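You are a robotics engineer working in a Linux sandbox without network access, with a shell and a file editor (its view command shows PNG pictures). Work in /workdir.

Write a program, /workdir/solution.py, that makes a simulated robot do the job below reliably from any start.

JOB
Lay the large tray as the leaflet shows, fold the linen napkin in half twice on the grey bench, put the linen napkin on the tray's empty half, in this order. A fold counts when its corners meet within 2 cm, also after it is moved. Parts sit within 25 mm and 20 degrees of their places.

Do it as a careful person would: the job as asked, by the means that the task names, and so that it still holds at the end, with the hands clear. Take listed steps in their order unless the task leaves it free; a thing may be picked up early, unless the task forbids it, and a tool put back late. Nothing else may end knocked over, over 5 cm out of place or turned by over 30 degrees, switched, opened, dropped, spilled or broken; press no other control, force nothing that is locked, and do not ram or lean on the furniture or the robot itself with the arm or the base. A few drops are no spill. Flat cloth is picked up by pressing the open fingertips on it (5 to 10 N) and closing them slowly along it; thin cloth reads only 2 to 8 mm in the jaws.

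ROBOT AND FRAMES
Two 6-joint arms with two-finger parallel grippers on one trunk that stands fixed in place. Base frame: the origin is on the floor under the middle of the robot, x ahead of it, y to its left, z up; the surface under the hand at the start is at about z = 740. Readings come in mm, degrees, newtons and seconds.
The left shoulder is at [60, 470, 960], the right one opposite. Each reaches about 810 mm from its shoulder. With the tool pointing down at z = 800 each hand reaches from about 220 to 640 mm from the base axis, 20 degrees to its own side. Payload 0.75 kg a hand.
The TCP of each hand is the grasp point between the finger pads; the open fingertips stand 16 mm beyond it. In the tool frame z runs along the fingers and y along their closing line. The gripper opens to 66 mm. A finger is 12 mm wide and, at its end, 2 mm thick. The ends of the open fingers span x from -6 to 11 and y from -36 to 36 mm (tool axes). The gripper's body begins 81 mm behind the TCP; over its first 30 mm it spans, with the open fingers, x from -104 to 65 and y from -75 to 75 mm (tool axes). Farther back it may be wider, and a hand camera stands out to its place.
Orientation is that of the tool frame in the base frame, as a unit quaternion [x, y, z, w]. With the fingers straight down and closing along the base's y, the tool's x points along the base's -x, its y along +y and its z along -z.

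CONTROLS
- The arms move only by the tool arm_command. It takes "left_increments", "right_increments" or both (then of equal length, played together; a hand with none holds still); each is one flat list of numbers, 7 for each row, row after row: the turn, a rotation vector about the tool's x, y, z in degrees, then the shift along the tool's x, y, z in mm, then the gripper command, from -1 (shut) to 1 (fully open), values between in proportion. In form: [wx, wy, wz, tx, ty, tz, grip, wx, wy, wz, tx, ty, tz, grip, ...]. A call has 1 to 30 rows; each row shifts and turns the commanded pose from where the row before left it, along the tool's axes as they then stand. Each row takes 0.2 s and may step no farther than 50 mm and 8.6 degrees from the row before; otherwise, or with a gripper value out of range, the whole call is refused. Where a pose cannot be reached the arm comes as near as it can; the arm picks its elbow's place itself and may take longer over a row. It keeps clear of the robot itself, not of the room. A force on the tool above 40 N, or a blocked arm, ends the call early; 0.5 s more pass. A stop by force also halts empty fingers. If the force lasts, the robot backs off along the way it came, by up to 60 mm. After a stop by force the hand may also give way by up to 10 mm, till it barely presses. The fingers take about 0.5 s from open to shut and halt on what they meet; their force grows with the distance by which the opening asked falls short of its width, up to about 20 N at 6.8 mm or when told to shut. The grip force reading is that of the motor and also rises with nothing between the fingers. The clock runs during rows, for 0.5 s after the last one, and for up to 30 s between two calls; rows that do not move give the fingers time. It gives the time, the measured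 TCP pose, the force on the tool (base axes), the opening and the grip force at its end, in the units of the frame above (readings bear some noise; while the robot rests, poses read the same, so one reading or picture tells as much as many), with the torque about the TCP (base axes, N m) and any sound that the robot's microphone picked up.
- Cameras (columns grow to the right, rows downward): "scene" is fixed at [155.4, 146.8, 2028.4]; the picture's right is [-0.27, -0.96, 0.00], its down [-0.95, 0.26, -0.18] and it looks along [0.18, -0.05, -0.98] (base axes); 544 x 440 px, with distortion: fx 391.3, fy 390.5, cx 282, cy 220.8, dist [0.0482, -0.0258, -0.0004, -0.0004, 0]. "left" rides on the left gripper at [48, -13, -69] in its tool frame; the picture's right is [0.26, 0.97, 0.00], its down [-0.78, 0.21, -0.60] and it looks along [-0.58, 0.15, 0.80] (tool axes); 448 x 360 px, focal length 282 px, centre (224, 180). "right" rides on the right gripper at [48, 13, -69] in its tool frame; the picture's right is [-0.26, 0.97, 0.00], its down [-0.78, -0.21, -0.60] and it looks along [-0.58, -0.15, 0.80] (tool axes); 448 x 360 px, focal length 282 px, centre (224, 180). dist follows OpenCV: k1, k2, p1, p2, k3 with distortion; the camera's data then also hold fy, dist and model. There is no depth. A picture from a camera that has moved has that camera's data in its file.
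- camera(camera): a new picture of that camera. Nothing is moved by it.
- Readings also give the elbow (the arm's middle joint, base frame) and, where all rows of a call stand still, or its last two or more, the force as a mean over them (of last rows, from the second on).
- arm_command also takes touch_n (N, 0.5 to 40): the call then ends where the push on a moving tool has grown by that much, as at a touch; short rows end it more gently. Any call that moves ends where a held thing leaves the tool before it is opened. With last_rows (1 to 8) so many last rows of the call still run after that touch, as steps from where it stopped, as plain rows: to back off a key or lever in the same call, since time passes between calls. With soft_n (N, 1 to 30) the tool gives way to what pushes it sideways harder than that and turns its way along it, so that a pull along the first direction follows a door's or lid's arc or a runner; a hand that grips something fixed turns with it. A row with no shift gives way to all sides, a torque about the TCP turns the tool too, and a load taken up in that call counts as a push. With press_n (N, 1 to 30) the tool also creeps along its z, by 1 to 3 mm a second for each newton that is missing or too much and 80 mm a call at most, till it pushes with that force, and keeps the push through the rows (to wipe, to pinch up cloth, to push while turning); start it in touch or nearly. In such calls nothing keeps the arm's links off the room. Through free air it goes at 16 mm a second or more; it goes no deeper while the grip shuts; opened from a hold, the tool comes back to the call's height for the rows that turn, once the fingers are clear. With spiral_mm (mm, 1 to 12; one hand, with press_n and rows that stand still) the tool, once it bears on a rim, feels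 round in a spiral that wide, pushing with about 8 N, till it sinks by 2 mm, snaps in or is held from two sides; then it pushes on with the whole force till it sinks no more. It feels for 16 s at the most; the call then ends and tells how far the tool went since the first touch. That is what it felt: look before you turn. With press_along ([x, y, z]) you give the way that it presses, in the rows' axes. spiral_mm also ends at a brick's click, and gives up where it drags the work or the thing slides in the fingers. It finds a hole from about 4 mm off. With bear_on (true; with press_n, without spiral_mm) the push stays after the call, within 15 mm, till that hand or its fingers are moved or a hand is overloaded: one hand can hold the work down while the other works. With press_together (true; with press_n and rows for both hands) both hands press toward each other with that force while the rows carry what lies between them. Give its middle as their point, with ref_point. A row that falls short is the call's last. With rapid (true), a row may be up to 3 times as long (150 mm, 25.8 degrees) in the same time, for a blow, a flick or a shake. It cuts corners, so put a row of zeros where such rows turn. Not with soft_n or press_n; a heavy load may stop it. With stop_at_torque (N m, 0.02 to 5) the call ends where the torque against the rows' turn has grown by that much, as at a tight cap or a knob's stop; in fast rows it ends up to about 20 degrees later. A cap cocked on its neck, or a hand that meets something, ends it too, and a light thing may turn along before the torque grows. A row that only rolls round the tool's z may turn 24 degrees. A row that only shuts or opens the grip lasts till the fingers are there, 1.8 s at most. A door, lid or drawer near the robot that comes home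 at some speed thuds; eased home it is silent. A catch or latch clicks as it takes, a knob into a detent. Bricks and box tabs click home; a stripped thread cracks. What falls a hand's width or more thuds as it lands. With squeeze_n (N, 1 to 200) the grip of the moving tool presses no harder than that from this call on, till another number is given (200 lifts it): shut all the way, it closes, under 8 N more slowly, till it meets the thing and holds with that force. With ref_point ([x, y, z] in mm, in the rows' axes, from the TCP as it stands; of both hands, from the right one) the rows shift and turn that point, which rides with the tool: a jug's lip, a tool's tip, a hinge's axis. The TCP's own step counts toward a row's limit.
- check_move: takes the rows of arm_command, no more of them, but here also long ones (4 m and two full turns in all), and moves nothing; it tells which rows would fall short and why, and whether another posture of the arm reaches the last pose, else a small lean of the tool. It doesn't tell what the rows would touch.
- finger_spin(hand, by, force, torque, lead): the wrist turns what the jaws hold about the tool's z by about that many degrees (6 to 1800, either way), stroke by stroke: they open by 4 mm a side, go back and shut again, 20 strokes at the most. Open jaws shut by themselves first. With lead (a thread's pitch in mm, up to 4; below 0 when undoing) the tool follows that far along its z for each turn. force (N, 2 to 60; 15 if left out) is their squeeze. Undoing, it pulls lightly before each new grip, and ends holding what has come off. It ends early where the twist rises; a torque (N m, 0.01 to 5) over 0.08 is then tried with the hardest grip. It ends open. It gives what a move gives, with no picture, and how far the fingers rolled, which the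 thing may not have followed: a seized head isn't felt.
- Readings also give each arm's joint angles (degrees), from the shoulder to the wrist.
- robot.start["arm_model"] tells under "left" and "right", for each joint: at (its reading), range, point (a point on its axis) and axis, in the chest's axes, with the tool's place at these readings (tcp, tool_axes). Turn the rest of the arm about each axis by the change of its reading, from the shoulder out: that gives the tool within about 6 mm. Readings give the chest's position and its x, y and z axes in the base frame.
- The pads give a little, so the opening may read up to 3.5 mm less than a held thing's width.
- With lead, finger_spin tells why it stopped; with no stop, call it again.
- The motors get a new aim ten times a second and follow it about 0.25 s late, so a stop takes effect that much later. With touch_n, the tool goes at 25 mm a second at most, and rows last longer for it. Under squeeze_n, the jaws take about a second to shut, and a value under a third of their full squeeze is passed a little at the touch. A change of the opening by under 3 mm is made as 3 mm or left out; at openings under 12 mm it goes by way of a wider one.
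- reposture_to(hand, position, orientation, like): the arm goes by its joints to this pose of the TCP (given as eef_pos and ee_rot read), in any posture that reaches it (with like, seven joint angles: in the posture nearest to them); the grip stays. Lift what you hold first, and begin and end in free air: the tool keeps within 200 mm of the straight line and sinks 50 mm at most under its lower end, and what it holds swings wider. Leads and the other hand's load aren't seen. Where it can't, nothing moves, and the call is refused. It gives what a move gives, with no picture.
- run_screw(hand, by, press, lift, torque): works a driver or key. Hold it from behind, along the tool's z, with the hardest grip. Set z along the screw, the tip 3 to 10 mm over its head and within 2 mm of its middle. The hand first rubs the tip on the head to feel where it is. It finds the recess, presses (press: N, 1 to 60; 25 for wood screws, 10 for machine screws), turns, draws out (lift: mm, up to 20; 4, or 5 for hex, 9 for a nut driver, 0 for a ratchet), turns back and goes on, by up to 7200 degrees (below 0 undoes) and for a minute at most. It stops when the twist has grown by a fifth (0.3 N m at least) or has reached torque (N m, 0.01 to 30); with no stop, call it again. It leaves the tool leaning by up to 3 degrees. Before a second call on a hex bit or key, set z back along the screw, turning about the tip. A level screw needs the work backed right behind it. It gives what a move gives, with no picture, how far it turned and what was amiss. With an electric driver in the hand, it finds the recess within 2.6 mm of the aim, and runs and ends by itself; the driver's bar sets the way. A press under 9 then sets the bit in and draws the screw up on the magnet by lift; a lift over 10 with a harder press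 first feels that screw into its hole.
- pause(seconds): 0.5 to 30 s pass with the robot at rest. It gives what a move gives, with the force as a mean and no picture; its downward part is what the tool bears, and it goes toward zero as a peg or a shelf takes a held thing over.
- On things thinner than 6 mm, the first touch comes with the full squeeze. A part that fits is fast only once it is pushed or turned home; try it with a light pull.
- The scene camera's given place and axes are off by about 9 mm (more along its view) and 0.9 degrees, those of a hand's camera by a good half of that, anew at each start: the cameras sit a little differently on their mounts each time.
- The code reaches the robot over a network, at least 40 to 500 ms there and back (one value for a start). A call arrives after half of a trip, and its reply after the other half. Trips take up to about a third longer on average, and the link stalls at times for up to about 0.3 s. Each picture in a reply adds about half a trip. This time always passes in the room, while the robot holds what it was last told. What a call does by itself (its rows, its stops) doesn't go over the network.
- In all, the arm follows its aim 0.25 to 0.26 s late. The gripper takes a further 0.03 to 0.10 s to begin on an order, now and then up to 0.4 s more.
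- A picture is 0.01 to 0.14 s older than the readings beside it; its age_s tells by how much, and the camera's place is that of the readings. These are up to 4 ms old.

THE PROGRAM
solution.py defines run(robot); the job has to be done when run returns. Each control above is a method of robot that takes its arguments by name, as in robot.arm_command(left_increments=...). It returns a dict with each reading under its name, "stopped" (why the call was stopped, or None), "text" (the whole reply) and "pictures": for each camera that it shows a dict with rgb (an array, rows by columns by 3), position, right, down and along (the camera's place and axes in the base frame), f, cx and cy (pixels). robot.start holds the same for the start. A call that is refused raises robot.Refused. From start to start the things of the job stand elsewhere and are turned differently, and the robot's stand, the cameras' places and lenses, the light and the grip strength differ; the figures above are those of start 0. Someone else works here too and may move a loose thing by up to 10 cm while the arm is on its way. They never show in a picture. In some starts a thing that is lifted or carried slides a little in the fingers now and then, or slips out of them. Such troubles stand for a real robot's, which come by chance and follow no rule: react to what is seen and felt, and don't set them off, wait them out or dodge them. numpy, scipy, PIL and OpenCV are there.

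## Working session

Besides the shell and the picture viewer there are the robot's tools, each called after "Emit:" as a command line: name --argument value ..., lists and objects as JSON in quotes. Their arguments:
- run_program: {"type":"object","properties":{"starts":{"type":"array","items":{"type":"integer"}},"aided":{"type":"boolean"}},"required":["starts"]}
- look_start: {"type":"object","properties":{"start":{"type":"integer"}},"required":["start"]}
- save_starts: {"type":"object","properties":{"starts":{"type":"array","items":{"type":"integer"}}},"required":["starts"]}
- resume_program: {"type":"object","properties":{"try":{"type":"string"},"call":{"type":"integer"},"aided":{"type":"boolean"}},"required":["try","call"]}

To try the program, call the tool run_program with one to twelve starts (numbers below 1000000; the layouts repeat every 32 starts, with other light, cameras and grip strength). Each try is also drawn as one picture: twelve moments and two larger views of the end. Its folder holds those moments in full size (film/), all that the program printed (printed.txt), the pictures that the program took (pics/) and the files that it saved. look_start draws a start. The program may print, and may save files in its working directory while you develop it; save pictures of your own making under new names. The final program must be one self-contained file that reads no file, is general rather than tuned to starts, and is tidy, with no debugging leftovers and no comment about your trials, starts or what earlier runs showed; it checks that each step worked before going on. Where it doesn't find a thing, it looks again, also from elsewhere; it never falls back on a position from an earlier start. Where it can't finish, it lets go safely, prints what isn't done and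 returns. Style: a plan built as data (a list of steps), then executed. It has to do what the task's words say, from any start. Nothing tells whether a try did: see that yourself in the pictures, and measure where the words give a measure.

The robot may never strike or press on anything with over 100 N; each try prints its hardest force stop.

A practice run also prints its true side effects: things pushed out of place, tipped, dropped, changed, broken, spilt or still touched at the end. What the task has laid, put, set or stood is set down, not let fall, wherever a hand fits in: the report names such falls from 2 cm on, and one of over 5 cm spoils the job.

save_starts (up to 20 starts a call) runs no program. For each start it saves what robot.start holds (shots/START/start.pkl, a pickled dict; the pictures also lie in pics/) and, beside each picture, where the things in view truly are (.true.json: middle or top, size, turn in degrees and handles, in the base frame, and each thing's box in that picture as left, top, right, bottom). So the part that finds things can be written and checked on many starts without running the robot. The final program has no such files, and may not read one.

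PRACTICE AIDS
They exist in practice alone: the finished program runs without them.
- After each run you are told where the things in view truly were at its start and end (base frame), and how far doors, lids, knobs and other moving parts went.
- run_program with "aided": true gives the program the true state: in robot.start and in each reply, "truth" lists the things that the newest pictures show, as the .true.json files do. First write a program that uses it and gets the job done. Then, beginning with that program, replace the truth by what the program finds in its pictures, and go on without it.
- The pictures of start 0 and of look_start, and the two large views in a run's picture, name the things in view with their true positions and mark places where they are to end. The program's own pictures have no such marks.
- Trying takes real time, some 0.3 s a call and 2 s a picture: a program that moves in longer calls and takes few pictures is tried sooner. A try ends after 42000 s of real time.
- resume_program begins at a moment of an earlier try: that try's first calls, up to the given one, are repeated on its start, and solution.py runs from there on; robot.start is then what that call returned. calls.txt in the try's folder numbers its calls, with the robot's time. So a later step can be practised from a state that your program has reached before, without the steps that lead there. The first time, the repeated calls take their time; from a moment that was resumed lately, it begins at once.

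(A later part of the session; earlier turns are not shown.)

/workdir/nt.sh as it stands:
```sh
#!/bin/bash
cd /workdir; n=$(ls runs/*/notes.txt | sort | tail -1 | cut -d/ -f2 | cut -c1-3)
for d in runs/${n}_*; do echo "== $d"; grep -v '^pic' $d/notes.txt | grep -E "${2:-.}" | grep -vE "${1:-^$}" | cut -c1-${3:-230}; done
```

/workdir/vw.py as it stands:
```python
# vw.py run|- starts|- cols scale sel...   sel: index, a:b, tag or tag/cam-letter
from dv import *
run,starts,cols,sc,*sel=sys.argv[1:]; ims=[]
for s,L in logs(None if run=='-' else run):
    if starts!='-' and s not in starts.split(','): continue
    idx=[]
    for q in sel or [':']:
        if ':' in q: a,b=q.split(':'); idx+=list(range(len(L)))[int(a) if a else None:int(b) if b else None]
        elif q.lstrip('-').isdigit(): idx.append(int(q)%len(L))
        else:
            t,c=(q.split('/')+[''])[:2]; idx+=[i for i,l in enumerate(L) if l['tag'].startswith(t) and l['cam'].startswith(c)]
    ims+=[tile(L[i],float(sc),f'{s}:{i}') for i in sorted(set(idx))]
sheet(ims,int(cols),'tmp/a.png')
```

Emit:
run_program --starts '[1,33,65,97,129,161,0,32,64,96,128,193]' --aided true

```text
start 1: the program ran to its end; ended at 89 s after 46 calls; force stops 0; side effects: none; picture: runs/019_start1/film.png
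truly, at the start (base frame, mm): green saucer middle [337.0, 254.0, 751.0], turned -117.0 degrees; green cup middle [594.0, 213.0, 771.0], turned 32.0 degrees; sugar sachet middle [635.0, -357.0, 781.0], turned -95.0 degrees; linen napkin middle [450.0, -50.0, 740.0], its own corners [[305.0, 85.0, 740.0], [315.0, -195.0, 740.0], [595.0, -185.0, 740.0], [585.0, 95.0, 740.0]], 100% lying open; grey bench top [610.0, -150.0, 740.0], turned -90.0 degrees; tray's empty half top [440.0, -332.0, 748.0], turned -90.0 degrees; microwave timer dial middle [600.0, 827.0, 1007.0], turned to 0.0 degrees (shut 0.0, open 300.0); microwave power dial middle [600.0, 827.0, 1104.0], turned to 180.0 degrees (shut 0.0, open 180.0); large wooden tray middle [440.0, -415.0, 748.0], turned -90.0 degrees; sugar holder middle [635.0, -357.0, 752.0], turned -95.0 degrees; leaflet middle [806.0, -377.0, 873.0], turned -96.0 degrees
truly, at the end (base frame, mm): green saucer middle [337.0, 254.0, 751.0], turned -117.0 degrees; green cup middle [594.0, 213.0, 771.0], turned 32.0 degrees; sugar sachet middle [635.0, -357.0, 781.0], turned -95.0 degrees; linen napkin middle [401.0, -110.0, 745.0], its own corners [[465.0, -33.0, 740.0], [445.0, -43.0, 741.0], [454.0, -43.0, 740.0], [468.0, -43.0, 743.0]], 22% lying open; grey bench top [610.0, -150.0, 740.0], turned -90.0 degrees; tray's empty half top [440.0, -332.0, 748.0], turned -90.0 degrees; large wooden tray middle [440.0, -415.0, 748.0], turned -90.0 degrees; sugar holder middle [635.0, -357.0, 752.0], turned -95.0 degrees
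truly, parts that move: microwave timer dial turns from 0 (shut) to 300 (open) degrees: 0 at the start, 0 to 0 on the way, 0 at the end; microwave power dial turns from 0 (shut) to 180 (open) degrees: 180 at the start, 180 to 180 on the way, 180 at the end

start 33: the program ran to its end; ended at 86 s after 46 calls; force stops 0; side effects: none; picture: runs/019_start33/film.png
truly, at the start (base frame, mm): green saucer middle [337.0, 254.0, 751.0], turned -117.0 degrees; green cup middle [594.0, 213.0, 771.0], turned 32.0 degrees; sugar sachet middle [635.0, -357.0, 781.0], turned -95.0 degrees; linen napkin middle [450.0, -50.0, 740.0], its own corners [[305.0, 85.0, 740.0], [315.0, -195.0, 740.0], [595.0, -185.0, 740.0], [585.0, 95.0, 740.0]], 100% lying open; grey bench top [610.0, -150.0, 740.0], turned -90.0 degrees; tray's empty half top [440.0, -332.0, 748.0], turned -90.0 degrees; large wooden tray middle [440.0, -415.0, 748.0], turned -90.0 degrees; sugar holder middle [635.0, -357.0, 752.0], turned -95.0 degrees; leaflet middle [806.0, -377.0, 873.0], turned -96.0 degrees
truly, at the end (base frame, mm): green saucer middle [337.0, 254.0, 751.0], turned -117.0 degrees; green cup middle [594.0, 213.0, 771.0], turned 32.0 degrees; sugar sachet middle [635.0, -357.0, 781.0], turned -95.0 degrees; linen napkin middle [403.0, -109.0, 746.0], its own corners [[473.0, -45.0, 747.0], [444.0, -38.0, 743.0], [471.0, -54.0, 740.0], [464.0, -36.0, 748.0]], 22% lying open; grey bench top [610.0, -150.0, 740.0], turned -90.0 degrees; tray's empty half top [440.0, -332.0, 748.0], turned -90.0 degrees; large wooden tray middle [440.0, -415.0, 748.0], turned -90.0 degrees; sugar holder middle [635.0, -357.0, 752.0], turned -95.0 degrees

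start 65: the program ran to its end; ended at 99 s after 53 calls; force stops 0; side effects: none; picture: runs/019_start65/film.png
truly, at the start (base frame, mm): green saucer middle [337.0, 254.0, 751.0], turned -117.0 degrees; green cup middle [594.0, 213.0, 771.0], turned 32.0 degrees; sugar sachet middle [635.0, -357.0, 781.0], turned -95.0 degrees; linen napkin middle [450.0, -50.0, 740.0], its own corners [[305.0, 85.0, 740.0], [315.0, -195.0, 740.0], [595.0, -185.0, 740.0], [585.0, 95.0, 740.0]], 100% lying open; grey bench top [610.0, -150.0, 740.0], turned -90.0 degrees; tray's empty half top [440.0, -332.0, 748.0], turned -90.0 degrees; large wooden tray middle [440.0, -415.0, 748.0], turned -90.0 degrees; sugar holder middle [635.0, -357.0, 752.0], turned -95.0 degrees
truly, at the end (base frame, mm): green saucer middle [337.0, 254.0, 751.0], turned -117.0 degrees; green cup middle [594.0, 213.0, 771.0], turned 32.0 degrees; sugar sachet middle [635.0, -357.0, 781.0], turned -95.0 degrees; linen napkin middle [377.0, -23.0, 746.0], its own corners [[303.0, 36.0, 756.0], [321.0, 35.0, 748.0], [337.0, 51.0, 741.0], [312.0, 34.0, 752.0]], 19% lying open; grey bench top [610.0, -150.0, 740.0], turned -90.0 degrees; tray's empty half top [440.0, -332.0, 748.0], turned -90.0 degrees; large wooden tray middle [440.0, -415.0, 748.0], turned -90.0 degrees; sugar holder middle [635.0, -357.0, 752.0], turned -95.0 degrees

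start 97: the program ran to its end; ended at 78 s after 46 calls; force stops 0; side effects: none; picture: runs/019_start97/film.png
truly, at the start (base frame, mm): green saucer middle [337.0, 254.0, 751.0], turned -117.0 degrees; green cup middle [594.0, 213.0, 771.0], turned 32.0 degrees; sugar sachet middle [635.0, -357.0, 781.0], turned -95.0 degrees; linen napkin middle [450.0, -50.0, 740.0], its own corners [[305.0, 85.0, 740.0], [315.0, -195.0, 740.0], [595.0, -185.0, 740.0], [585.0, 95.0, 740.0]], 100% lying open; grey bench top [610.0, -150.0, 740.0], turned -90.0 degrees; tray's empty half top [440.0, -332.0, 748.0], turned -90.0 degrees
truly, at the end (base frame, mm): green saucer middle [337.0, 254.0, 751.0], turned -117.0 degrees; green cup middle [594.0, 213.0, 771.0], turned 32.0 degrees; sugar sachet middle [635.0, -357.0, 781.0], turned -95.0 degrees; linen napkin middle [395.0, -91.0, 749.0], its own corners [[358.0, 24.0, 740.0], [453.0, -58.0, 740.0], [488.0, -70.0, 740.0], [488.0, -61.0, 743.0]], 27% lying open; grey bench top [610.0, -150.0, 740.0], turned -90.0 degrees; tray's empty half top [440.0, -332.0, 748.0], turned -90.0 degrees; large wooden tray middle [440.0, -415.0, 748.0], turned -90.0 degrees; sugar holder middle [635.0, -357.0, 752.0], turned -95.0 degrees

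start 129: the program ran to its end; ended at 97 s after 53 calls; force stops 0; side effects: none; picture: runs/019_start129/film.png
truly, at the start (base frame, mm): green saucer middle [337.0, 254.0, 751.0], turned -117.0 degrees; green cup middle [594.0, 213.0, 771.0], turned 32.0 degrees; sugar sachet middle [635.0, -357.0, 781.0], turned -95.0 degrees; linen napkin middle [450.0, -50.0, 740.0], its own corners [[305.0, 85.0, 740.0], [315.0, -195.0, 740.0], [595.0, -185.0, 740.0], [585.0, 95.0, 740.0]], 100% lying open; grey bench top [610.0, -150.0, 740.0], turned -90.0 degrees; tray's empty half top [440.0, -332.0, 748.0], turned -90.0 degrees; large wooden tray middle [440.0, -415.0, 748.0], turned -90.0 degrees; sugar holder middle [635.0, -357.0, 752.0], turned -95.0 degrees
truly, at the end (base frame, mm): green saucer middle [337.0, 254.0, 751.0], turned -117.0 degrees; green cup middle [594.0, 213.0, 771.0], turned 32.0 degrees; sugar sachet middle [635.0, -357.0, 781.0], turned -95.0 degrees; linen napkin middle [415.0, -8.0, 747.0], its own corners [[367.0, 58.0, 747.0], [375.0, 53.0, 742.0], [379.0, 70.0, 740.0], [375.0, 68.0, 745.0]], 18% lying open; grey bench top [610.0, -150.0, 740.0], turned -90.0 degrees; tray's empty half top [440.0, -332.0, 748.0], turned -90.0 degrees; large wooden tray middle [440.0, -415.0, 748.0], turned -90.0 degrees; sugar holder middle [635.0, -357.0, 752.0], turned -95.0 degrees

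start 161: the program ran to its end; ended at 81 s after 46 calls; force stops 0; side effects: none; picture: runs/019_start161/film.png
truly, at the start (base frame, mm): green saucer middle [337.0, 254.0, 751.0], turned -117.0 degrees; green cup middle [594.0, 213.0, 771.0], turned 32.0 degrees; sugar sachet middle [635.0, -357.0, 781.0], turned -95.0 degrees; linen napkin middle [450.0, -50.0, 740.0], its own corners [[305.0, 85.0, 740.0], [315.0, -195.0, 740.0], [595.0, -185.0, 740.0], [585.0, 95.0, 740.0]], 100% lying open; grey bench top [610.0, -150.0, 740.0], turned -90.0 degrees; tray's empty half top [440.0, -332.0, 748.0], turned -90.0 degrees; large wooden tray middle [440.0, -415.0, 748.0], turned -90.0 degrees; sugar holder middle [635.0, -357.0, 752.0], turned -95.0 degrees
truly, at the end (base frame, mm): green saucer middle [337.0, 254.0, 751.0], turned -117.0 degrees; green cup middle [594.0, 213.0, 771.0], turned 32.0 degrees; sugar sachet middle [635.0, -357.0, 781.0], turned -95.0 degrees; linen napkin middle [398.0, -102.0, 745.0], its own corners [[468.0, -34.0, 740.0], [442.0, -37.0, 742.0], [464.0, -49.0, 740.0], [460.0, -35.0, 742.0]], 22% lying open; grey bench top [610.0, -150.0, 740.0], turned -90.0 degrees; tray's empty half top [440.0, -332.0, 748.0], turned -90.0 degrees; large wooden tray middle [440.0, -415.0, 748.0], turned -90.0 degrees; sugar holder middle [635.0, -357.0, 752.0], turned -95.0 degrees

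start 0: the program ran to its end; ended at 102 s after 53 calls; force stops 0; side effects: none; picture: runs/019_start0/film.png
truly, at the start (base frame, mm): green saucer middle [326.0, 265.0, 751.0], turned -85.0 degrees; green cup middle [639.0, 252.0, 771.0], turned 117.0 degrees; sugar sachet middle [566.0, -303.0, 781.0], turned -78.0 degrees; linen napkin middle [400.0, -50.0, 740.0], its own corners [[255.0, 85.0, 740.0], [265.0, -195.0, 740.0], [545.0, -185.0, 740.0], [535.0, 95.0, 740.0]], 100% lying open; grey bench top [560.0, -150.0, 740.0], turned -90.0 degrees; tray's empty half top [390.0, -332.0, 748.0], turned -90.0 degrees; microwave timer dial middle [550.0, 827.0, 1007.0], turned to 0.0 degrees (shut 0.0, open 300.0); large wooden tray middle [390.0, -415.0, 748.0], turned -90.0 degrees; sugar holder middle [566.0, -303.0, 752.0], turned -78.0 degrees; leaflet middle [737.0, -483.0, 873.0], turned -98.0 degrees
truly, at the end (base frame, mm): green saucer middle [326.0, 265.0, 751.0], turned -85.0 degrees; green cup middle [639.0, 252.0, 771.0], turned 117.0 degrees; sugar sachet middle [566.0, -303.0, 781.0], turned -78.0 degrees; linen napkin middle [384.0, -4.0, 749.0], its own corners [[281.0, -1.0, 740.0], [352.0, 24.0, 740.0], [359.0, 66.0, 740.0], [355.0, 63.0, 741.0]], 21% lying open; grey bench top [560.0, -150.0, 740.0], turned -90.0 degrees; tray's empty half top [390.0, -332.0, 748.0], turned -90.0 degrees; sugar holder middle [566.0, -303.0, 752.0], turned -78.0 degrees; large wooden tray middle [390.0, -415.0, 748.0], turned -90.0 degrees
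truly, parts that move: microwave timer dial turns from 0 (shut) to 300 (open) degrees: 0 at the start, 0 to 0 on the way, 0 at the end

start 32: the program ran to its end; ended at 81 s after 46 calls; force stops 0; side effects: none; picture: runs/019_start32/film.png
truly, at the start (base frame, mm): green saucer middle [326.0, 265.0, 751.0], turned -85.0 degrees; green cup middle [639.0, 252.0, 771.0], turned 117.0 degrees; sugar sachet middle [566.0, -303.0, 781.0], turned -78.0 degrees; linen napkin middle [400.0, -50.0, 740.0], its own corners [[255.0, 85.0, 740.0], [265.0, -195.0, 740.0], [545.0, -185.0, 740.0], [535.0, 95.0, 740.0]], 100% lying open; grey bench top [560.0, -150.0, 740.0], turned -90.0 degrees; tray's empty half top [390.0, -332.0, 748.0], turned -90.0 degrees; microwave timer dial middle [550.0, 827.0, 1007.0], turned to 0.0 degrees (shut 0.0, open 300.0); large wooden tray middle [390.0, -415.0, 748.0], turned -90.0 degrees; microwave power dial middle [550.0, 827.0, 1104.0], turned to 180.0 degrees (shut 0.0, open 180.0); sugar holder middle [566.0, -303.0, 752.0], turned -78.0 degrees; leaflet middle [737.0, -483.0, 873.0], turned -98.0 degrees
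truly, at the end (base frame, mm): green saucer middle [326.0, 265.0, 751.0], turned -85.0 degrees; green cup middle [639.0, 252.0, 771.0], turned 117.0 degrees; sugar sachet middle [566.0, -303.0, 781.0], turned -78.0 degrees; linen napkin middle [406.0, -146.0, 748.0], its own corners [[478.0, -74.0, 741.0], [457.0, -83.0, 740.0], [476.0, -128.0, 740.0], [477.0, -85.0, 748.0]], 21% lying open; grey bench top [560.0, -150.0, 740.0], turned -90.0 degrees; tray's empty half top [390.0, -332.0, 748.0], turned -90.0 degrees; large wooden tray middle [390.0, -415.0, 748.0], turned -90.0 degrees; sugar holder middle [566.0, -303.0, 752.0], turned -78.0 degrees
truly, parts that move: microwave timer dial turns from 0 (shut) to 300 (open) degrees: 0 at the start, 0 to 0 on the way, 0 at the end; microwave power dial turns from 0 (shut) to 180 (open) degrees: 180 at the start, 180 to 180 on the way, 180 at the end

start 64: the program ran to its end; ended at 86 s after 46 calls; force stops 0; side effects: none; picture: runs/019_start64/film.png
truly, at the start (base frame, mm): green saucer middle [326.0, 265.0, 751.0], turned -85.0 degrees; green cup middle [639.0, 252.0, 771.0], turned 117.0 degrees; sugar sachet middle [566.0, -303.0, 781.0], turned -78.0 degrees; linen napkin middle [400.0, -50.0, 740.0], its own corners [[255.0, 85.0, 740.0], [265.0, -195.0, 740.0], [545.0, -185.0, 740.0], [535.0, 95.0, 740.0]], 100% lying open; grey bench top [560.0, -150.0, 740.0], turned -90.0 degrees; tray's empty half top [390.0, -332.0, 748.0], turned -90.0 degrees; microwave timer dial middle [550.0, 827.0, 1007.0], turned to 0.0 degrees (shut 0.0, open 300.0); large wooden tray middle [390.0, -415.0, 748.0], turned -90.0 degrees
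truly, at the end (base frame, mm): green saucer middle [326.0, 265.0, 751.0], turned -85.0 degrees; green cup middle [639.0, 252.0, 771.0], turned 117.0 degrees; sugar sachet middle [566.0, -303.0, 781.0], turned -78.0 degrees; linen napkin middle [405.0, -65.0, 745.0], its own corners [[479.0, -7.0, 743.0], [470.0, 2.0, 742.0], [471.0, -9.0, 740.0], [461.0, 2.0, 747.0]], 21% lying open; grey bench top [560.0, -150.0, 740.0], turned -90.0 degrees; tray's empty half top [390.0, -332.0, 748.0], turned -90.0 degrees; large wooden tray middle [390.0, -415.0, 748.0], turned -90.0 degrees; sugar holder middle [566.0, -303.0, 752.0], turned -78.0 degrees
truly, parts that move: microwave timer dial turns from 0 (shut) to 300 (open) degrees: 0 at the start, 0 to 0 on the way, 0 at the end

start 96: the program ran to its end; ended at 134 s after 53 calls; force stops 0; side effects: none; picture: runs/019_start96/film.png
truly, at the start (base frame, mm): green saucer middle [326.0, 265.0, 751.0], turned -85.0 degrees; green cup middle [639.0, 252.0, 771.0], turned 117.0 degrees; sugar sachet middle [566.0, -303.0, 781.0], turned -78.0 degrees; linen napkin middle [400.0, -50.0, 740.0], its own corners [[255.0, 85.0, 740.0], [265.0, -195.0, 740.0], [545.0, -185.0, 740.0], [535.0, 95.0, 740.0]], 100% lying open; grey bench top [560.0, -150.0, 740.0], turned -90.0 degrees; tray's empty half top [390.0, -332.0, 748.0], turned -90.0 degrees; large wooden tray middle [390.0, -415.0, 748.0], turned -90.0 degrees; sugar holder middle [566.0, -303.0, 752.0], turned -78.0 degrees
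truly, at the end (base frame, mm): green saucer middle [326.0, 265.0, 751.0], turned -85.0 degrees; green cup middle [639.0, 252.0, 771.0], turned 117.0 degrees; sugar sachet middle [566.0, -303.0, 781.0], turned -78.0 degrees; linen napkin middle [449.0, -31.0, 746.0], its own corners [[382.0, 23.0, 744.0], [394.0, 1.0, 741.0], [423.0, 37.0, 740.0], [380.0, 28.0, 745.0]], 17% lying open; grey bench top [560.0, -150.0, 740.0], turned -90.0 degrees; tray's empty half top [390.0, -332.0, 748.0], turned -90.0 degrees; sugar holder middle [566.0, -303.0, 752.0], turned -78.0 degrees; large wooden tray middle [390.0, -415.0, 748.0], turned -90.0 degrees

start 128: the program ran to its end; ended at 24 s after 11 calls; force stops 0; side effects: linen napkin is still touched; picture: runs/019_start128/film.png
truly, at the start (base frame, mm): green saucer middle [326.0, 265.0, 751.0], turned -85.0 degrees; green cup middle [639.0, 252.0, 771.0], turned 117.0 degrees; sugar sachet middle [566.0, -303.0, 781.0], turned -78.0 degrees; linen napkin middle [400.0, -50.0, 740.0], its own corners [[255.0, 85.0, 740.0], [265.0, -195.0, 740.0], [545.0, -185.0, 740.0], [535.0, 95.0, 740.0]], 100% lying open; grey bench top [560.0, -150.0, 740.0], turned -90.0 degrees; tray's empty half top [390.0, -332.0, 748.0], turned -90.0 degrees; large wooden tray middle [390.0, -415.0, 748.0], turned -90.0 degrees
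truly, at the end (base frame, mm): green saucer middle [326.0, 265.0, 751.0], turned -85.0 degrees; green cup middle [639.0, 252.0, 771.0], turned 117.0 degrees; sugar sachet middle [566.0, -303.0, 781.0], turned -78.0 degrees; linen napkin middle [397.0, -43.0, 745.0], its own corners [[281.0, 95.0, 740.0], [282.0, -185.0, 740.0], [520.0, -177.0, 740.0], [499.0, 102.0, 740.0]], 84% lying open; grey bench top [560.0, -150.0, 740.0], turned -90.0 degrees; sugar holder middle [566.0, -303.0, 752.0], turned -78.0 degrees; large wooden tray middle [390.0, -415.0, 748.0], turned -90.0 degrees
CRASH ^^^^^^^^^^^^^^^^^^^^^^^
  File "solution.py", line 671, in fold
    if min(a.width for a in rig.arms) < 0.8: raise Trouble('lost %s' % [a.width for a in rig.arms])
                                             ^^^^^^^^^^^^^^^^^^^^^^^^^^^^^^^^^^^^^^^^^^^^^^^^^^^^^^
<run_path>.Trouble: lost [1.6, 0.0]

start 193: the program ran to its end; ended at 140 s after 66 calls; force stops 0; side effects: none; picture: runs/019_start193/film.png
truly, at the start (base frame, mm): green saucer middle [337.0, 254.0, 751.0], turned -117.0 degrees; green cup middle [594.0, 213.0, 771.0], turned 32.0 degrees; sugar sachet middle [635.0, -357.0, 781.0], turned -95.0 degrees; linen napkin middle [450.0, -50.0, 740.0], its own corners [[305.0, 85.0, 740.0], [315.0, -195.0, 740.0], [595.0, -185.0, 740.0], [585.0, 95.0, 740.0]], 100% lying open; grey bench top [610.0, -150.0, 740.0], turned -90.0 degrees; tray's empty half top [440.0, -332.0, 748.0], turned -90.0 degrees
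truly, at the end (base frame, mm): green saucer middle [337.0, 254.0, 751.0], turned -117.0 degrees; green cup middle [594.0, 213.0, 771.0], turned 32.0 degrees; sugar sachet middle [635.0, -357.0, 781.0], turned -95.0 degrees; linen napkin middle [404.0, -66.0, 745.0], its own corners [[485.0, -9.0, 740.0], [466.0, -10.0, 740.0], [466.0, -33.0, 740.0], [481.0, -13.0, 741.0]], 22% lying open; grey bench top [610.0, -150.0, 740.0], turned -90.0 degrees; tray's empty half top [440.0, -332.0, 748.0], turned -90.0 degrees; large wooden tray middle [440.0, -415.0, 748.0], turned -90.0 degrees; sugar holder middle [635.0, -357.0, 752.0], turned -95.0 degrees
```

```bash
cd /workdir; ./nt.sh '^$' 'variant|^pinch|RESULT|^<run|Error|Refused|REL' 150 | sed -E 's/pinch (l|r)[a-z]* level/\1/; s/ None//; s/REL //' | tr -s ' ' | awk '/^(l|r) /{printf "%s; ",$0;next}{print}'
```

```text
== runs/019_start0
variant 40 two 48 0
l 0.03 slide [ 4.8 -2.7 1.7] w 1.6; r -0.05 slide [5.1 1.8 0.7] w 1.6; RESULT1 [-1. 1.] [0. 1.] 0.46
RESULT_slid [-8. 12.] [-3. 3.] 0.33
l 0.07 slide [ 6. -5.2 2.9] w 1.9; r -0.17 slide [13.3 0.5 0.9] w 0.0; pinched spread 176 back [ 77 92 -76 -84] side [105 86 93 97] down [8 8 8 4] 0.3 [1.9, 0.0]
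hang spread 96 back [ 9 -7 -48 -9] side [78 -8 47 64] down [104 144 144 110] 0.12 [1.9, 0.0]
laid0 spread 84 back [ 93 112 89 97] side [88 6 51 79] down [12 13 13 13] 0.19 [1.6, 0.0]
hang spread 87 back [ 21 -18 -15 17] side [80 20 26 91] down [103 136 138 100] 0.11 [1.6, 0.0]
laid1 spread 85 back [ 92 121 96 91] side [84 6 50 85] down [11 12 12 12] 0.19 [1.6, 0.0]
hang spread 100 back [ 26 -13 -15 32] side [79 12 24 91] down [ 99 135 139 94] 0.11 [1.6, 0.0]
laid2 spread 103 back [ 92 166 95 88] side [86 22 48 90] down [11 12 12 12] 0.21 [1.6, 0.0]
end spread 103 back [ 91 165 94 87] side [88 24 49 91] down [-1 0 0 0] 0.21 [65.6, 65.6]
== runs/019_start1
variant 40 one 56 0
l -0.26 slide [ 7.1 -5.3 0.2] w 1.7; r -0.21 slide [7.9 3.6 0.2] w 1.7; RESULT1 [-1. 8.] [-3. 3.] 0.44
r 0.3 slide [8. 5.7 0.3] w 2.0; pinched spread 236 back [ 114 108 -117 -122] side [51 50 44 45] down [4 0 4 3] 0.36 [65.9, 2.0]
hang spread 66 back [ 0 46 -17 -18] side [51 43 46 51] down [123 104 117 119] 0.06 [65.9, 2.0]
laid0 spread 22 back [118 109 107 104] side [53 55 35 46] down [ 9 -1 8 9] 0.21 [65.9, 2.0]
hang spread 44 back [10 48 7 8] side [52 45 34 45] down [122 103 113 113] 0.08 [65.9, 2.0]
laid1 spread 22 back [116 107 106 105] side [55 57 35 45] down [10 6 9 10] 0.21 [65.9, 2.0]
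hang spread 40 back [10 44 7 8] side [53 48 35 44] down [122 104 113 114] 0.07 [65.9, 2.0]
laid2 spread 22 back [118 109 109 109] side [53 55 33 42] down [6 3 5 6] 0.22 [65.9, 2.0]
end spread 23 back [119 109 109 109] side [55 58 35 44] down [ 0 -3 -1 0] 0.22 [65.9, 65.9]
== runs/019_start128
variant 48 one 48 10
l 0.1 slide [ 2.5 -4.9 0.6] w 1.6; r -0.17 slide [5.9 1.5 0.1] w 0.0; <run_path>.Trouble: lost [1.6, 0.0]
== runs/019_start129
variant 48 two 56 10
l 0.04 slide [ 5.1 -7.4 -0.2] w 1.8; r -0.27 slide [ 3.6 3.5 -1. ] w 1.8; RESULT1 [-2. 5.] [2. 5.] 0.44
RESULT_slid [ -1. -14.] [-5. 4.] 0.34
l 0.09 slide [ 3.5 -8.7 1.8] w 2.0; r -0.65 slide [ 5.7 2. -0.2] w 0.0; pinched spread 146 back [ 85 76 -47 -57] side [ 86 96 115 119] down [ 7 7 7 -3] 0.3 [2.0, 0.0]
hang spread 46 back [ 30 34 2 -11] side [ 82 92 93 100] down [97 81 84 88] 0.09 [2.0, 0.0]
laid2 spread 21 back [91 81 81 79] side [ 86 95 87 100] down [ 1 4 5 12] 0.18 [2.0, 0.0]
hang spread 32 back [32 36 12 6] side [80 90 86 94] down [98 84 90 93] 0.09 [2.0, 0.0]
laid0 spread 22 back [90 79 80 76] side [ 87 97 84 101] down [ 2 6 11 12] 0.18 [2.0, 0.0]
hang spread 25 back [29 34 15 11] side [82 92 84 96] down [98 82 89 90] 0.09 [2.0, 0.0]
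laid1 spread 17 back [89 79 82 78] side [85 95 79 96] down [ 4 7 11 12] 0.18 [2.0, 0.0]
end spread 18 back [90 82 82 78] side [83 93 78 95] down [-7 -5 -2 0] 0.18 [65.8, 66.0]
== runs/019_start161
variant 56 one 66 10
l -0.2 slide [ 3.8 -5.4 -0.9] w 1.7; r -0.09 slide [ 5. 1.4 -0.6] w 1.7; RESULT1 [-7. 0.] [-5. 3.] 0.45
r -0.01 slide [ 6.4 4.9 -0.9] w 2.1; pinched spread 214 back [ 105 108 -103 -107] side [34 40 40 40] down [0 3 2 3] 0.32 [65.4, 2.1]
hang spread 50 back [ 38 26 -12 -3] side [41 51 47 41] down [100 104 99 108] 0.07 [65.4, 2.1]
laid1 spread 19 back [108 107 90 102] side [38 46 43 30] down [12 13 13 12] 0.2 [65.4, 2.1]
hang spread 47 back [46 37 -1 10] side [40 48 46 30] down [ 98 102 98 105] 0.08 [65.4, 2.1]
laid2 spread 24 back [106 106 91 103] side [41 49 48 27] down [3 5 6 3] 0.2 [65.4, 2.1]
hang spread 29 back [43 33 15 17] side [42 49 46 29] down [ 99 103 96 104] 0.07 [65.4, 2.1]
laid0 spread 25 back [108 106 91 103] side [39 48 45 23] down [6 9 9 6] 0.2 [65.4, 1.9]
end spread 26 back [67 68 53 65] side [50 58 54 32] down [-2 0 0 -2] 0.22 [65.4, 65.7]
== runs/019_start193
variant 56 one 56 10
l -0.2 slide [ 3.2 -3.9 -0.3] w 1.8; r -0.32 slide [4.1 3.4 0.3] w 1.8; RESULT1 [2. 4.] [5. 4.] 0.46
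r -0.07 slide [7. 7.2 0.2] w 2.2; pinched spread 203 back [ 100 97 -101 -103] side [67 62 59 58] down [4 3 4 3] 0.36 [65.9, 2.2]
hang spread 44 back [ 24 23 -11 -18] side [72 69 59 60] down [ 98 94 102 102] 0.07 [65.9, 2.2]
laid1 spread 33 back [98 92 99 76] side [73 69 50 49] down [11 10 11 11] 0.22 [65.9, 2.2]
hang spread 41 back [29 28 -2 -6] side [72 69 58 56] down [ 98 93 102 85] 0.08 [65.9, 2.2]
laid2 spread 30 back [98 92 99 76] side [72 69 52 51] down [5 4 5 5] 0.22 [65.9, 2.2]
hang spread 39 back [31 29 0 0] side [72 69 57 57] down [97 92 98 78] 0.07 [65.9, 2.2]
laid0 spread 30 back [98 94 97 74] side [70 67 51 52] down [9 8 9 9] 0.22 [65.9, 2.2]
end spread 31 back [98 94 97 74] side [75 71 56 56] down [ 0 -1 0 0] 0.22 [65.9, 65.9]
== runs/019_start32
variant 48 one 56 0
l 0.07 slide [ 4.4 -2.3 0.8] w 1.9; r -0.31 slide [5.3 1. 0.3] w 1.9; RESULT1 [9. 2.] [13. 2.] 0.47
r 0.09 slide [ 5.9 3.8 -0.4] w 2.2; pinched spread 207 back [ 104 101 -103 -102] side [63 53 63 55] down [1 0 4 3] 0.35 [65.9, 2.2]
hang spread 35 back [ 11 15 -11 -19] side [67 56 57 59] down [109 105 105 96] 0.08 [65.9, 2.2]
laid2 spread 52 back [107 96 101 55] side [64 62 40 61] down [9 5 9 9] 0.2 [65.9, 1.9]
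hang spread 51 back [12 29 -7 -1] side [61 55 45 61] down [112 101 103 63] 0.08 [65.9, 1.9]
laid0 spread 53 back [109 99 100 56] side [60 58 41 61] down [8 0 8 8] 0.2 [65.9, 1.9]
hang spread 51 back [14 29 -5 1] side [59 53 44 61] down [112 102 103 63] 0.08 [65.9, 1.9]
laid1 spread 53 back [110 99 101 57] side [59 58 38 60] down [7 0 9 9] 0.2 [65.9, 1.9]
end spread 54 back [78 67 69 24] side [68 67 47 66] down [-1 -8 0 0] 0.21 [65.9, 65.9]
== runs/019_start33
variant 48 one 66 0
l -0.33 slide [ 3.3 -2. 0.2] w 1.7; r -0.12 slide [ 4.9 3.1 -0.8] w 1.7; RESULT1 [-4. 6.] [10. 6.] 0.47
r -0.21 slide [ 6.4 2.2 -1.2] w 2.0; pinched spread 226 back [ 115 101 -102 -111] side [41 56 54 40] down [3 3 3 3] 0.34 [65.5, 2.0]
hang spread 25 back [ 6 8 -8 -4] side [53 61 59 41] down [112 103 99 111] 0.07 [65.5, 2.0]
laid2 spread 33 back [110 101 90 108] side [53 62 60 32] down [1 2 7 5] 0.22 [65.5, 2.0]
hang spread 33 back [11 10 0 3] side [51 60 61 33] down [112 103 93 110] 0.07 [65.5, 2.0]
laid0 spread 31 back [112 101 90 106] side [50 60 57 31] down [0 1 9 6] 0.21 [65.5, 2.0]
hang spread 34 back [11 9 -3 3] side [50 60 61 32] down [113 104 94 110] 0.07 [65.5, 2.0]
laid1 spread 32 back [112 101 90 106] side [49 60 58 31] down [0 2 9 6] 0.21 [65.5, 2.0]
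end spread 32 back [111 102 93 109] side [54 63 61 34] down [-8 -7 0 -3] 0.22 [65.5, 66.0]
== runs/019_start64
variant 56 one 56 0
l -0.22 slide [ 5.9 -2.7 0. ] w 1.5; r 0.14 slide [6.9 3.3 0.3] w 1.8; RESULT1 [-15. 5.] [-6. 6.] 0.45
r -0.16 slide [ 1.6 6.1 -0.5] w 2.0; pinched spread 226 back [ 108 96 -110 -117] side [41 59 51 50] down [0 2 2 3] 0.34 [65.8, 2.0]
hang spread 30 back [ 11 11 -15 -5] side [46 63 59 59] down [111 102 104 114] 0.06 [65.8, 2.0]
laid1 spread 22 back [107 95 93 108] side [49 67 59 53] down [14 15 16 15] 0.21 [65.8, 2.0]
hang spread 33 back [20 18 -9 9] side [48 66 61 58] down [108 98 100 113] 0.07 [65.8, 2.0]
laid2 spread 22 back [108 97 99 109] side [47 66 58 55] down [-1 1 5 3] 0.21 [65.8, 2.0]
hang spread 23 back [20 18 4 13] side [47 65 62 59] down [109 99 101 112] 0.06 [65.8, 2.0]
laid0 spread 22 back [110 99 98 109] side [45 64 57 55] down [0 4 8 6] 0.21 [65.8, 2.0]
end spread 21 back [109 100 98 109] side [51 69 61 60] down [-7 -3 0 -2] 0.21 [65.8, 66.0]
== runs/019_start65
variant 56 two 48 0
l -0.31 slide [ 4.2 -3.6 -1. ] w 1.7; r -0.6 slide [ 3.9 -0.4 -0.3] w 1.7; RESULT1 [4. 7.] [13. 7.] 0.45
RESULT_slid [-6. 5.] [-6. 14.] 0.46
l -0.3 slide [ 6.7 -6.7 1.1] w 2.0; r -0.67 slide [3.4 6.2 1.8] w 1.8; pinched spread 229 back [ 114 110 -107 -114] side [67 56 59 46] down [8 7 8 6] 0.35 [2.0, 1.8]
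hang spread 36 back [ 4 2 -13 -24] side [58 51 66 62] down [123 113 107 100] 0.08 [2.0, 1.8]
laid1 spread 38 back [115 107 100 81] side [63 57 61 78] down [-1 1 3 5] 0.19 [2.0, 1.7]
hang spread 29 back [ 3 3 1 -1] side [59 59 57 69] down [123 111 110 96] 0.05 [2.0, 1.7]
laid2 spread 38 back [113 104 95 79] side [63 58 60 77] down [-6 -3 1 3] 0.18 [2.0, 1.7]
hang spread 32 back [6 4 2 2] side [59 58 57 71] down [123 110 106 94] 0.06 [2.0, 1.7]
laid0 spread 37 back [112 103 94 79] side [63 61 61 76] down [-6 -1 3 6] 0.18 [2.0, 1.7]
end spread 40 back [113 104 95 79] side [61 59 60 76] down [-16 -12 -8 -1] 0.19 [65.9, 65.7]
== runs/019_start96
variant 40 two 66 10
l 0.32 slide [ 6. -6.5 0.1] w 1.8; r -0.34 slide [3.8 2.7 0.9] w 1.4; RESULT1 [-11. 1.] [-5. 1.] 0.46
RESULT_slid [-8. 3.] [-1. -1.] 0.31
l -0.13 slide [ 7.7 -7. 1.2] w 2.5; r -0.3 slide [6.7 4.4 2.6] w 2.2; pinched spread 190 back [ 99 94 -91 -90] side [53 49 57 65] down [ 5 6 -10 7] 0.25 [2.5, 2.2]
hang spread 40 back [26 9 -8 2] side [60 54 77 72] down [89 94 76 83] 0.07 [2.5, 1.8]
laid0 spread 47 back [96 95 53 83] side [52 47 67 34] down [ 4 5 12 12] 0.17 [2.5, 1.8]
hang spread 39 back [31 29 4 22] side [48 43 63 34] down [97 97 76 94] 0.07 [2.5, 1.8]
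laid1 spread 48 back [96 95 58 89] side [51 47 66 30] down [12 12 12 11] 0.17 [2.5, 1.8]
hang spread 42 back [33 31 -4 21] side [53 47 63 36] down [93 95 79 93] 0.06 [2.5, 1.8]
laid2 spread 45 back [94 93 60 88] side [50 45 64 30] down [-3 -1 12 5] 0.17 [2.5, 1.8]
end spread 46 back [57 55 14 43] side [53 48 62 26] down [-5 -4 0 -1] 0.17 [65.5, 65.9]
== runs/019_start97
variant 40 one 56 10
l -0.42 slide [ 3.4 -1.8 -1.1] w 1.6; r -0.28 slide [ 5.1 1.8 -0.5] w 1.6; RESULT1 [-1. 0.] [-6. 0.] 0.46
r -0.07 slide [ 5.2 4.9 -0.6] w 1.6; pinched spread 211 back [ 106 107 -104 -97] side [51 49 56 66] down [3 2 3 3] 0.37 [66.0, 1.6]
hang spread 115 back [ 49 20 -63 6] side [-8 46 18 69] down [141 108 141 97] 0.14 [66.0, 1.6]
laid0 spread 133 back [166 95 68 90] side [-46 65 33 63] down [12 8 12 12] 0.25 [66.0, 1.6]
hang spread 123 back [ 65 33 -42 24] side [-30 55 30 68] down [132 98 132 79] 0.17 [66.0, 1.6]
laid1 spread 154 back [173 94 87 82] side [-51 68 38 73] down [9 6 9 9] 0.26 [66.0, 1.6]
hang spread 147 back [ 64 30 -26 5] side [-57 54 34 70] down [132 101 132 86] 0.16 [66.0, 1.6]
laid2 spread 155 back [175 98 95 84] side [-54 62 39 72] down [7 5 7 7] 0.25 [66.0, 1.6]
end spread 160 back [176 91 94 82] side [-52 78 43 78] down [ 0 -3 0 0] 0.27 [66.0, 65.6]
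```

```bash
cd /workdir; python3 vw.py 019 1,33,64,193 5 0.75 1end/r 2shut 2hang0 2end
```

```text
(no output)
```

View /workdir/tmp/a.png

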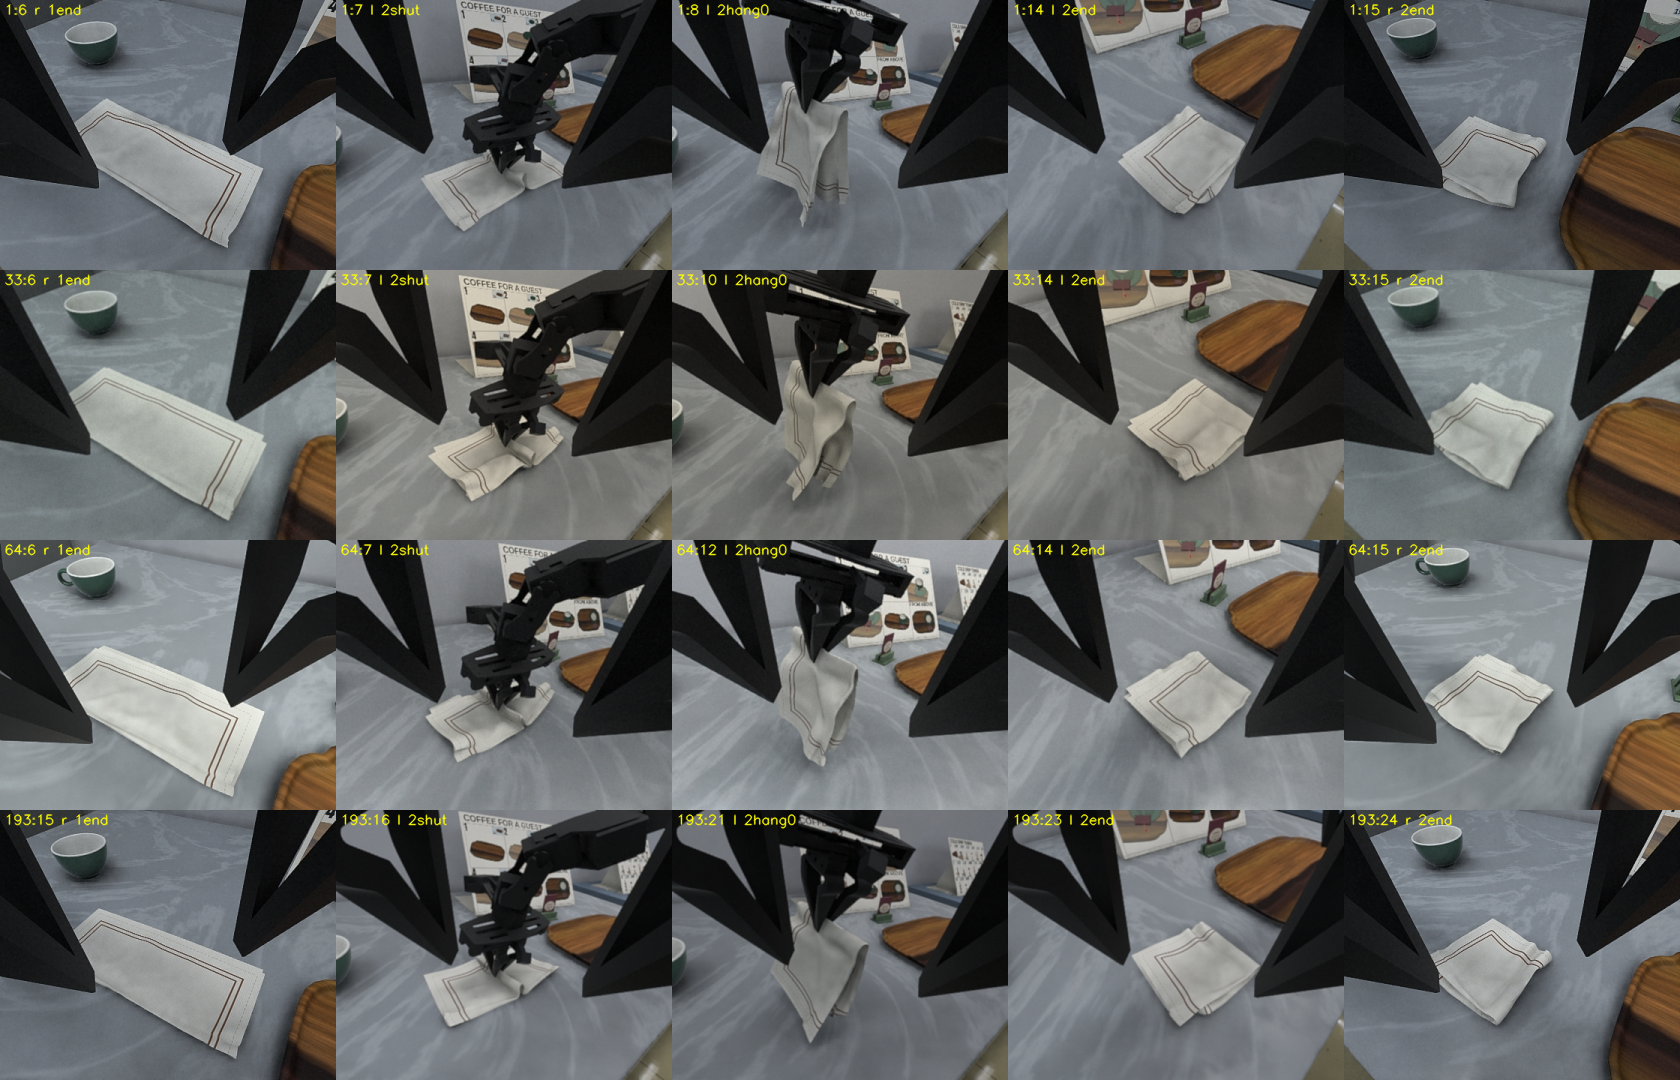

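Emit:
save_starts --starts '[34,66,98,37,69,101,41,73,43,75,35,36,38,39,40,42,44,45,46,47]'

```text
shots/34: start.pkl, pics/000_scene.true.json, pics/000_right.true.json, pics/000_left.true.json
shots/66: start.pkl, pics/000_scene.true.json, pics/000_right.true.json, pics/000_left.true.json
shots/98: start.pkl, pics/000_scene.true.json, pics/000_right.true.json, pics/000_left.true.json
shots/37: start.pkl, pics/000_scene.true.json, pics/000_right.true.json, pics/000_left.true.json
shots/69: start.pkl, pics/000_scene.true.json, pics/000_right.true.json, pics/000_left.true.json
shots/101: start.pkl, pics/000_scene.true.json, pics/000_right.true.json, pics/000_left.true.json
shots/41: start.pkl, pics/000_scene.true.json, pics/000_right.true.json, pics/000_left.true.json
shots/73: start.pkl, pics/000_scene.true.json, pics/000_right.true.json, pics/000_left.true.json
shots/43: start.pkl, pics/000_scene.true.json, pics/000_right.true.json, pics/000_left.true.json
shots/75: start.pkl, pics/000_scene.true.json, pics/000_right.true.json, pics/000_left.true.json
shots/35: start.pkl, pics/000_scene.true.json, pics/000_right.true.json, pics/000_left.true.json
shots/36: start.pkl, pics/000_scene.true.json, pics/000_right.true.json, pics/000_left.true.json
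shots/38: start.pkl, pics/000_scene.true.json, pics/000_right.true.json, pics/000_left.true.json
shots/39: start.pkl, pics/000_scene.true.json, pics/000_right.true.json, pics/000_left.true.json
shots/40: start.pkl, pics/000_scene.true.json, pics/000_right.true.json, pics/000_left.true.json
shots/42: start.pkl, pics/000_scene.true.json, pics/000_right.true.json, pics/000_left.true.json
shots/44: start.pkl, pics/000_scene.true.json, pics/000_right.true.json, pics/000_left.true.json
shots/45: start.pkl, pics/000_scene.true.json, pics/000_right.true.json, pics/000_left.true.json
shots/46: start.pkl, pics/000_scene.true.json, pics/000_right.true.json, pics/000_left.true.json
shots/47: start.pkl, pics/000_scene.true.json, pics/000_right.true.json, pics/000_left.true.json
```

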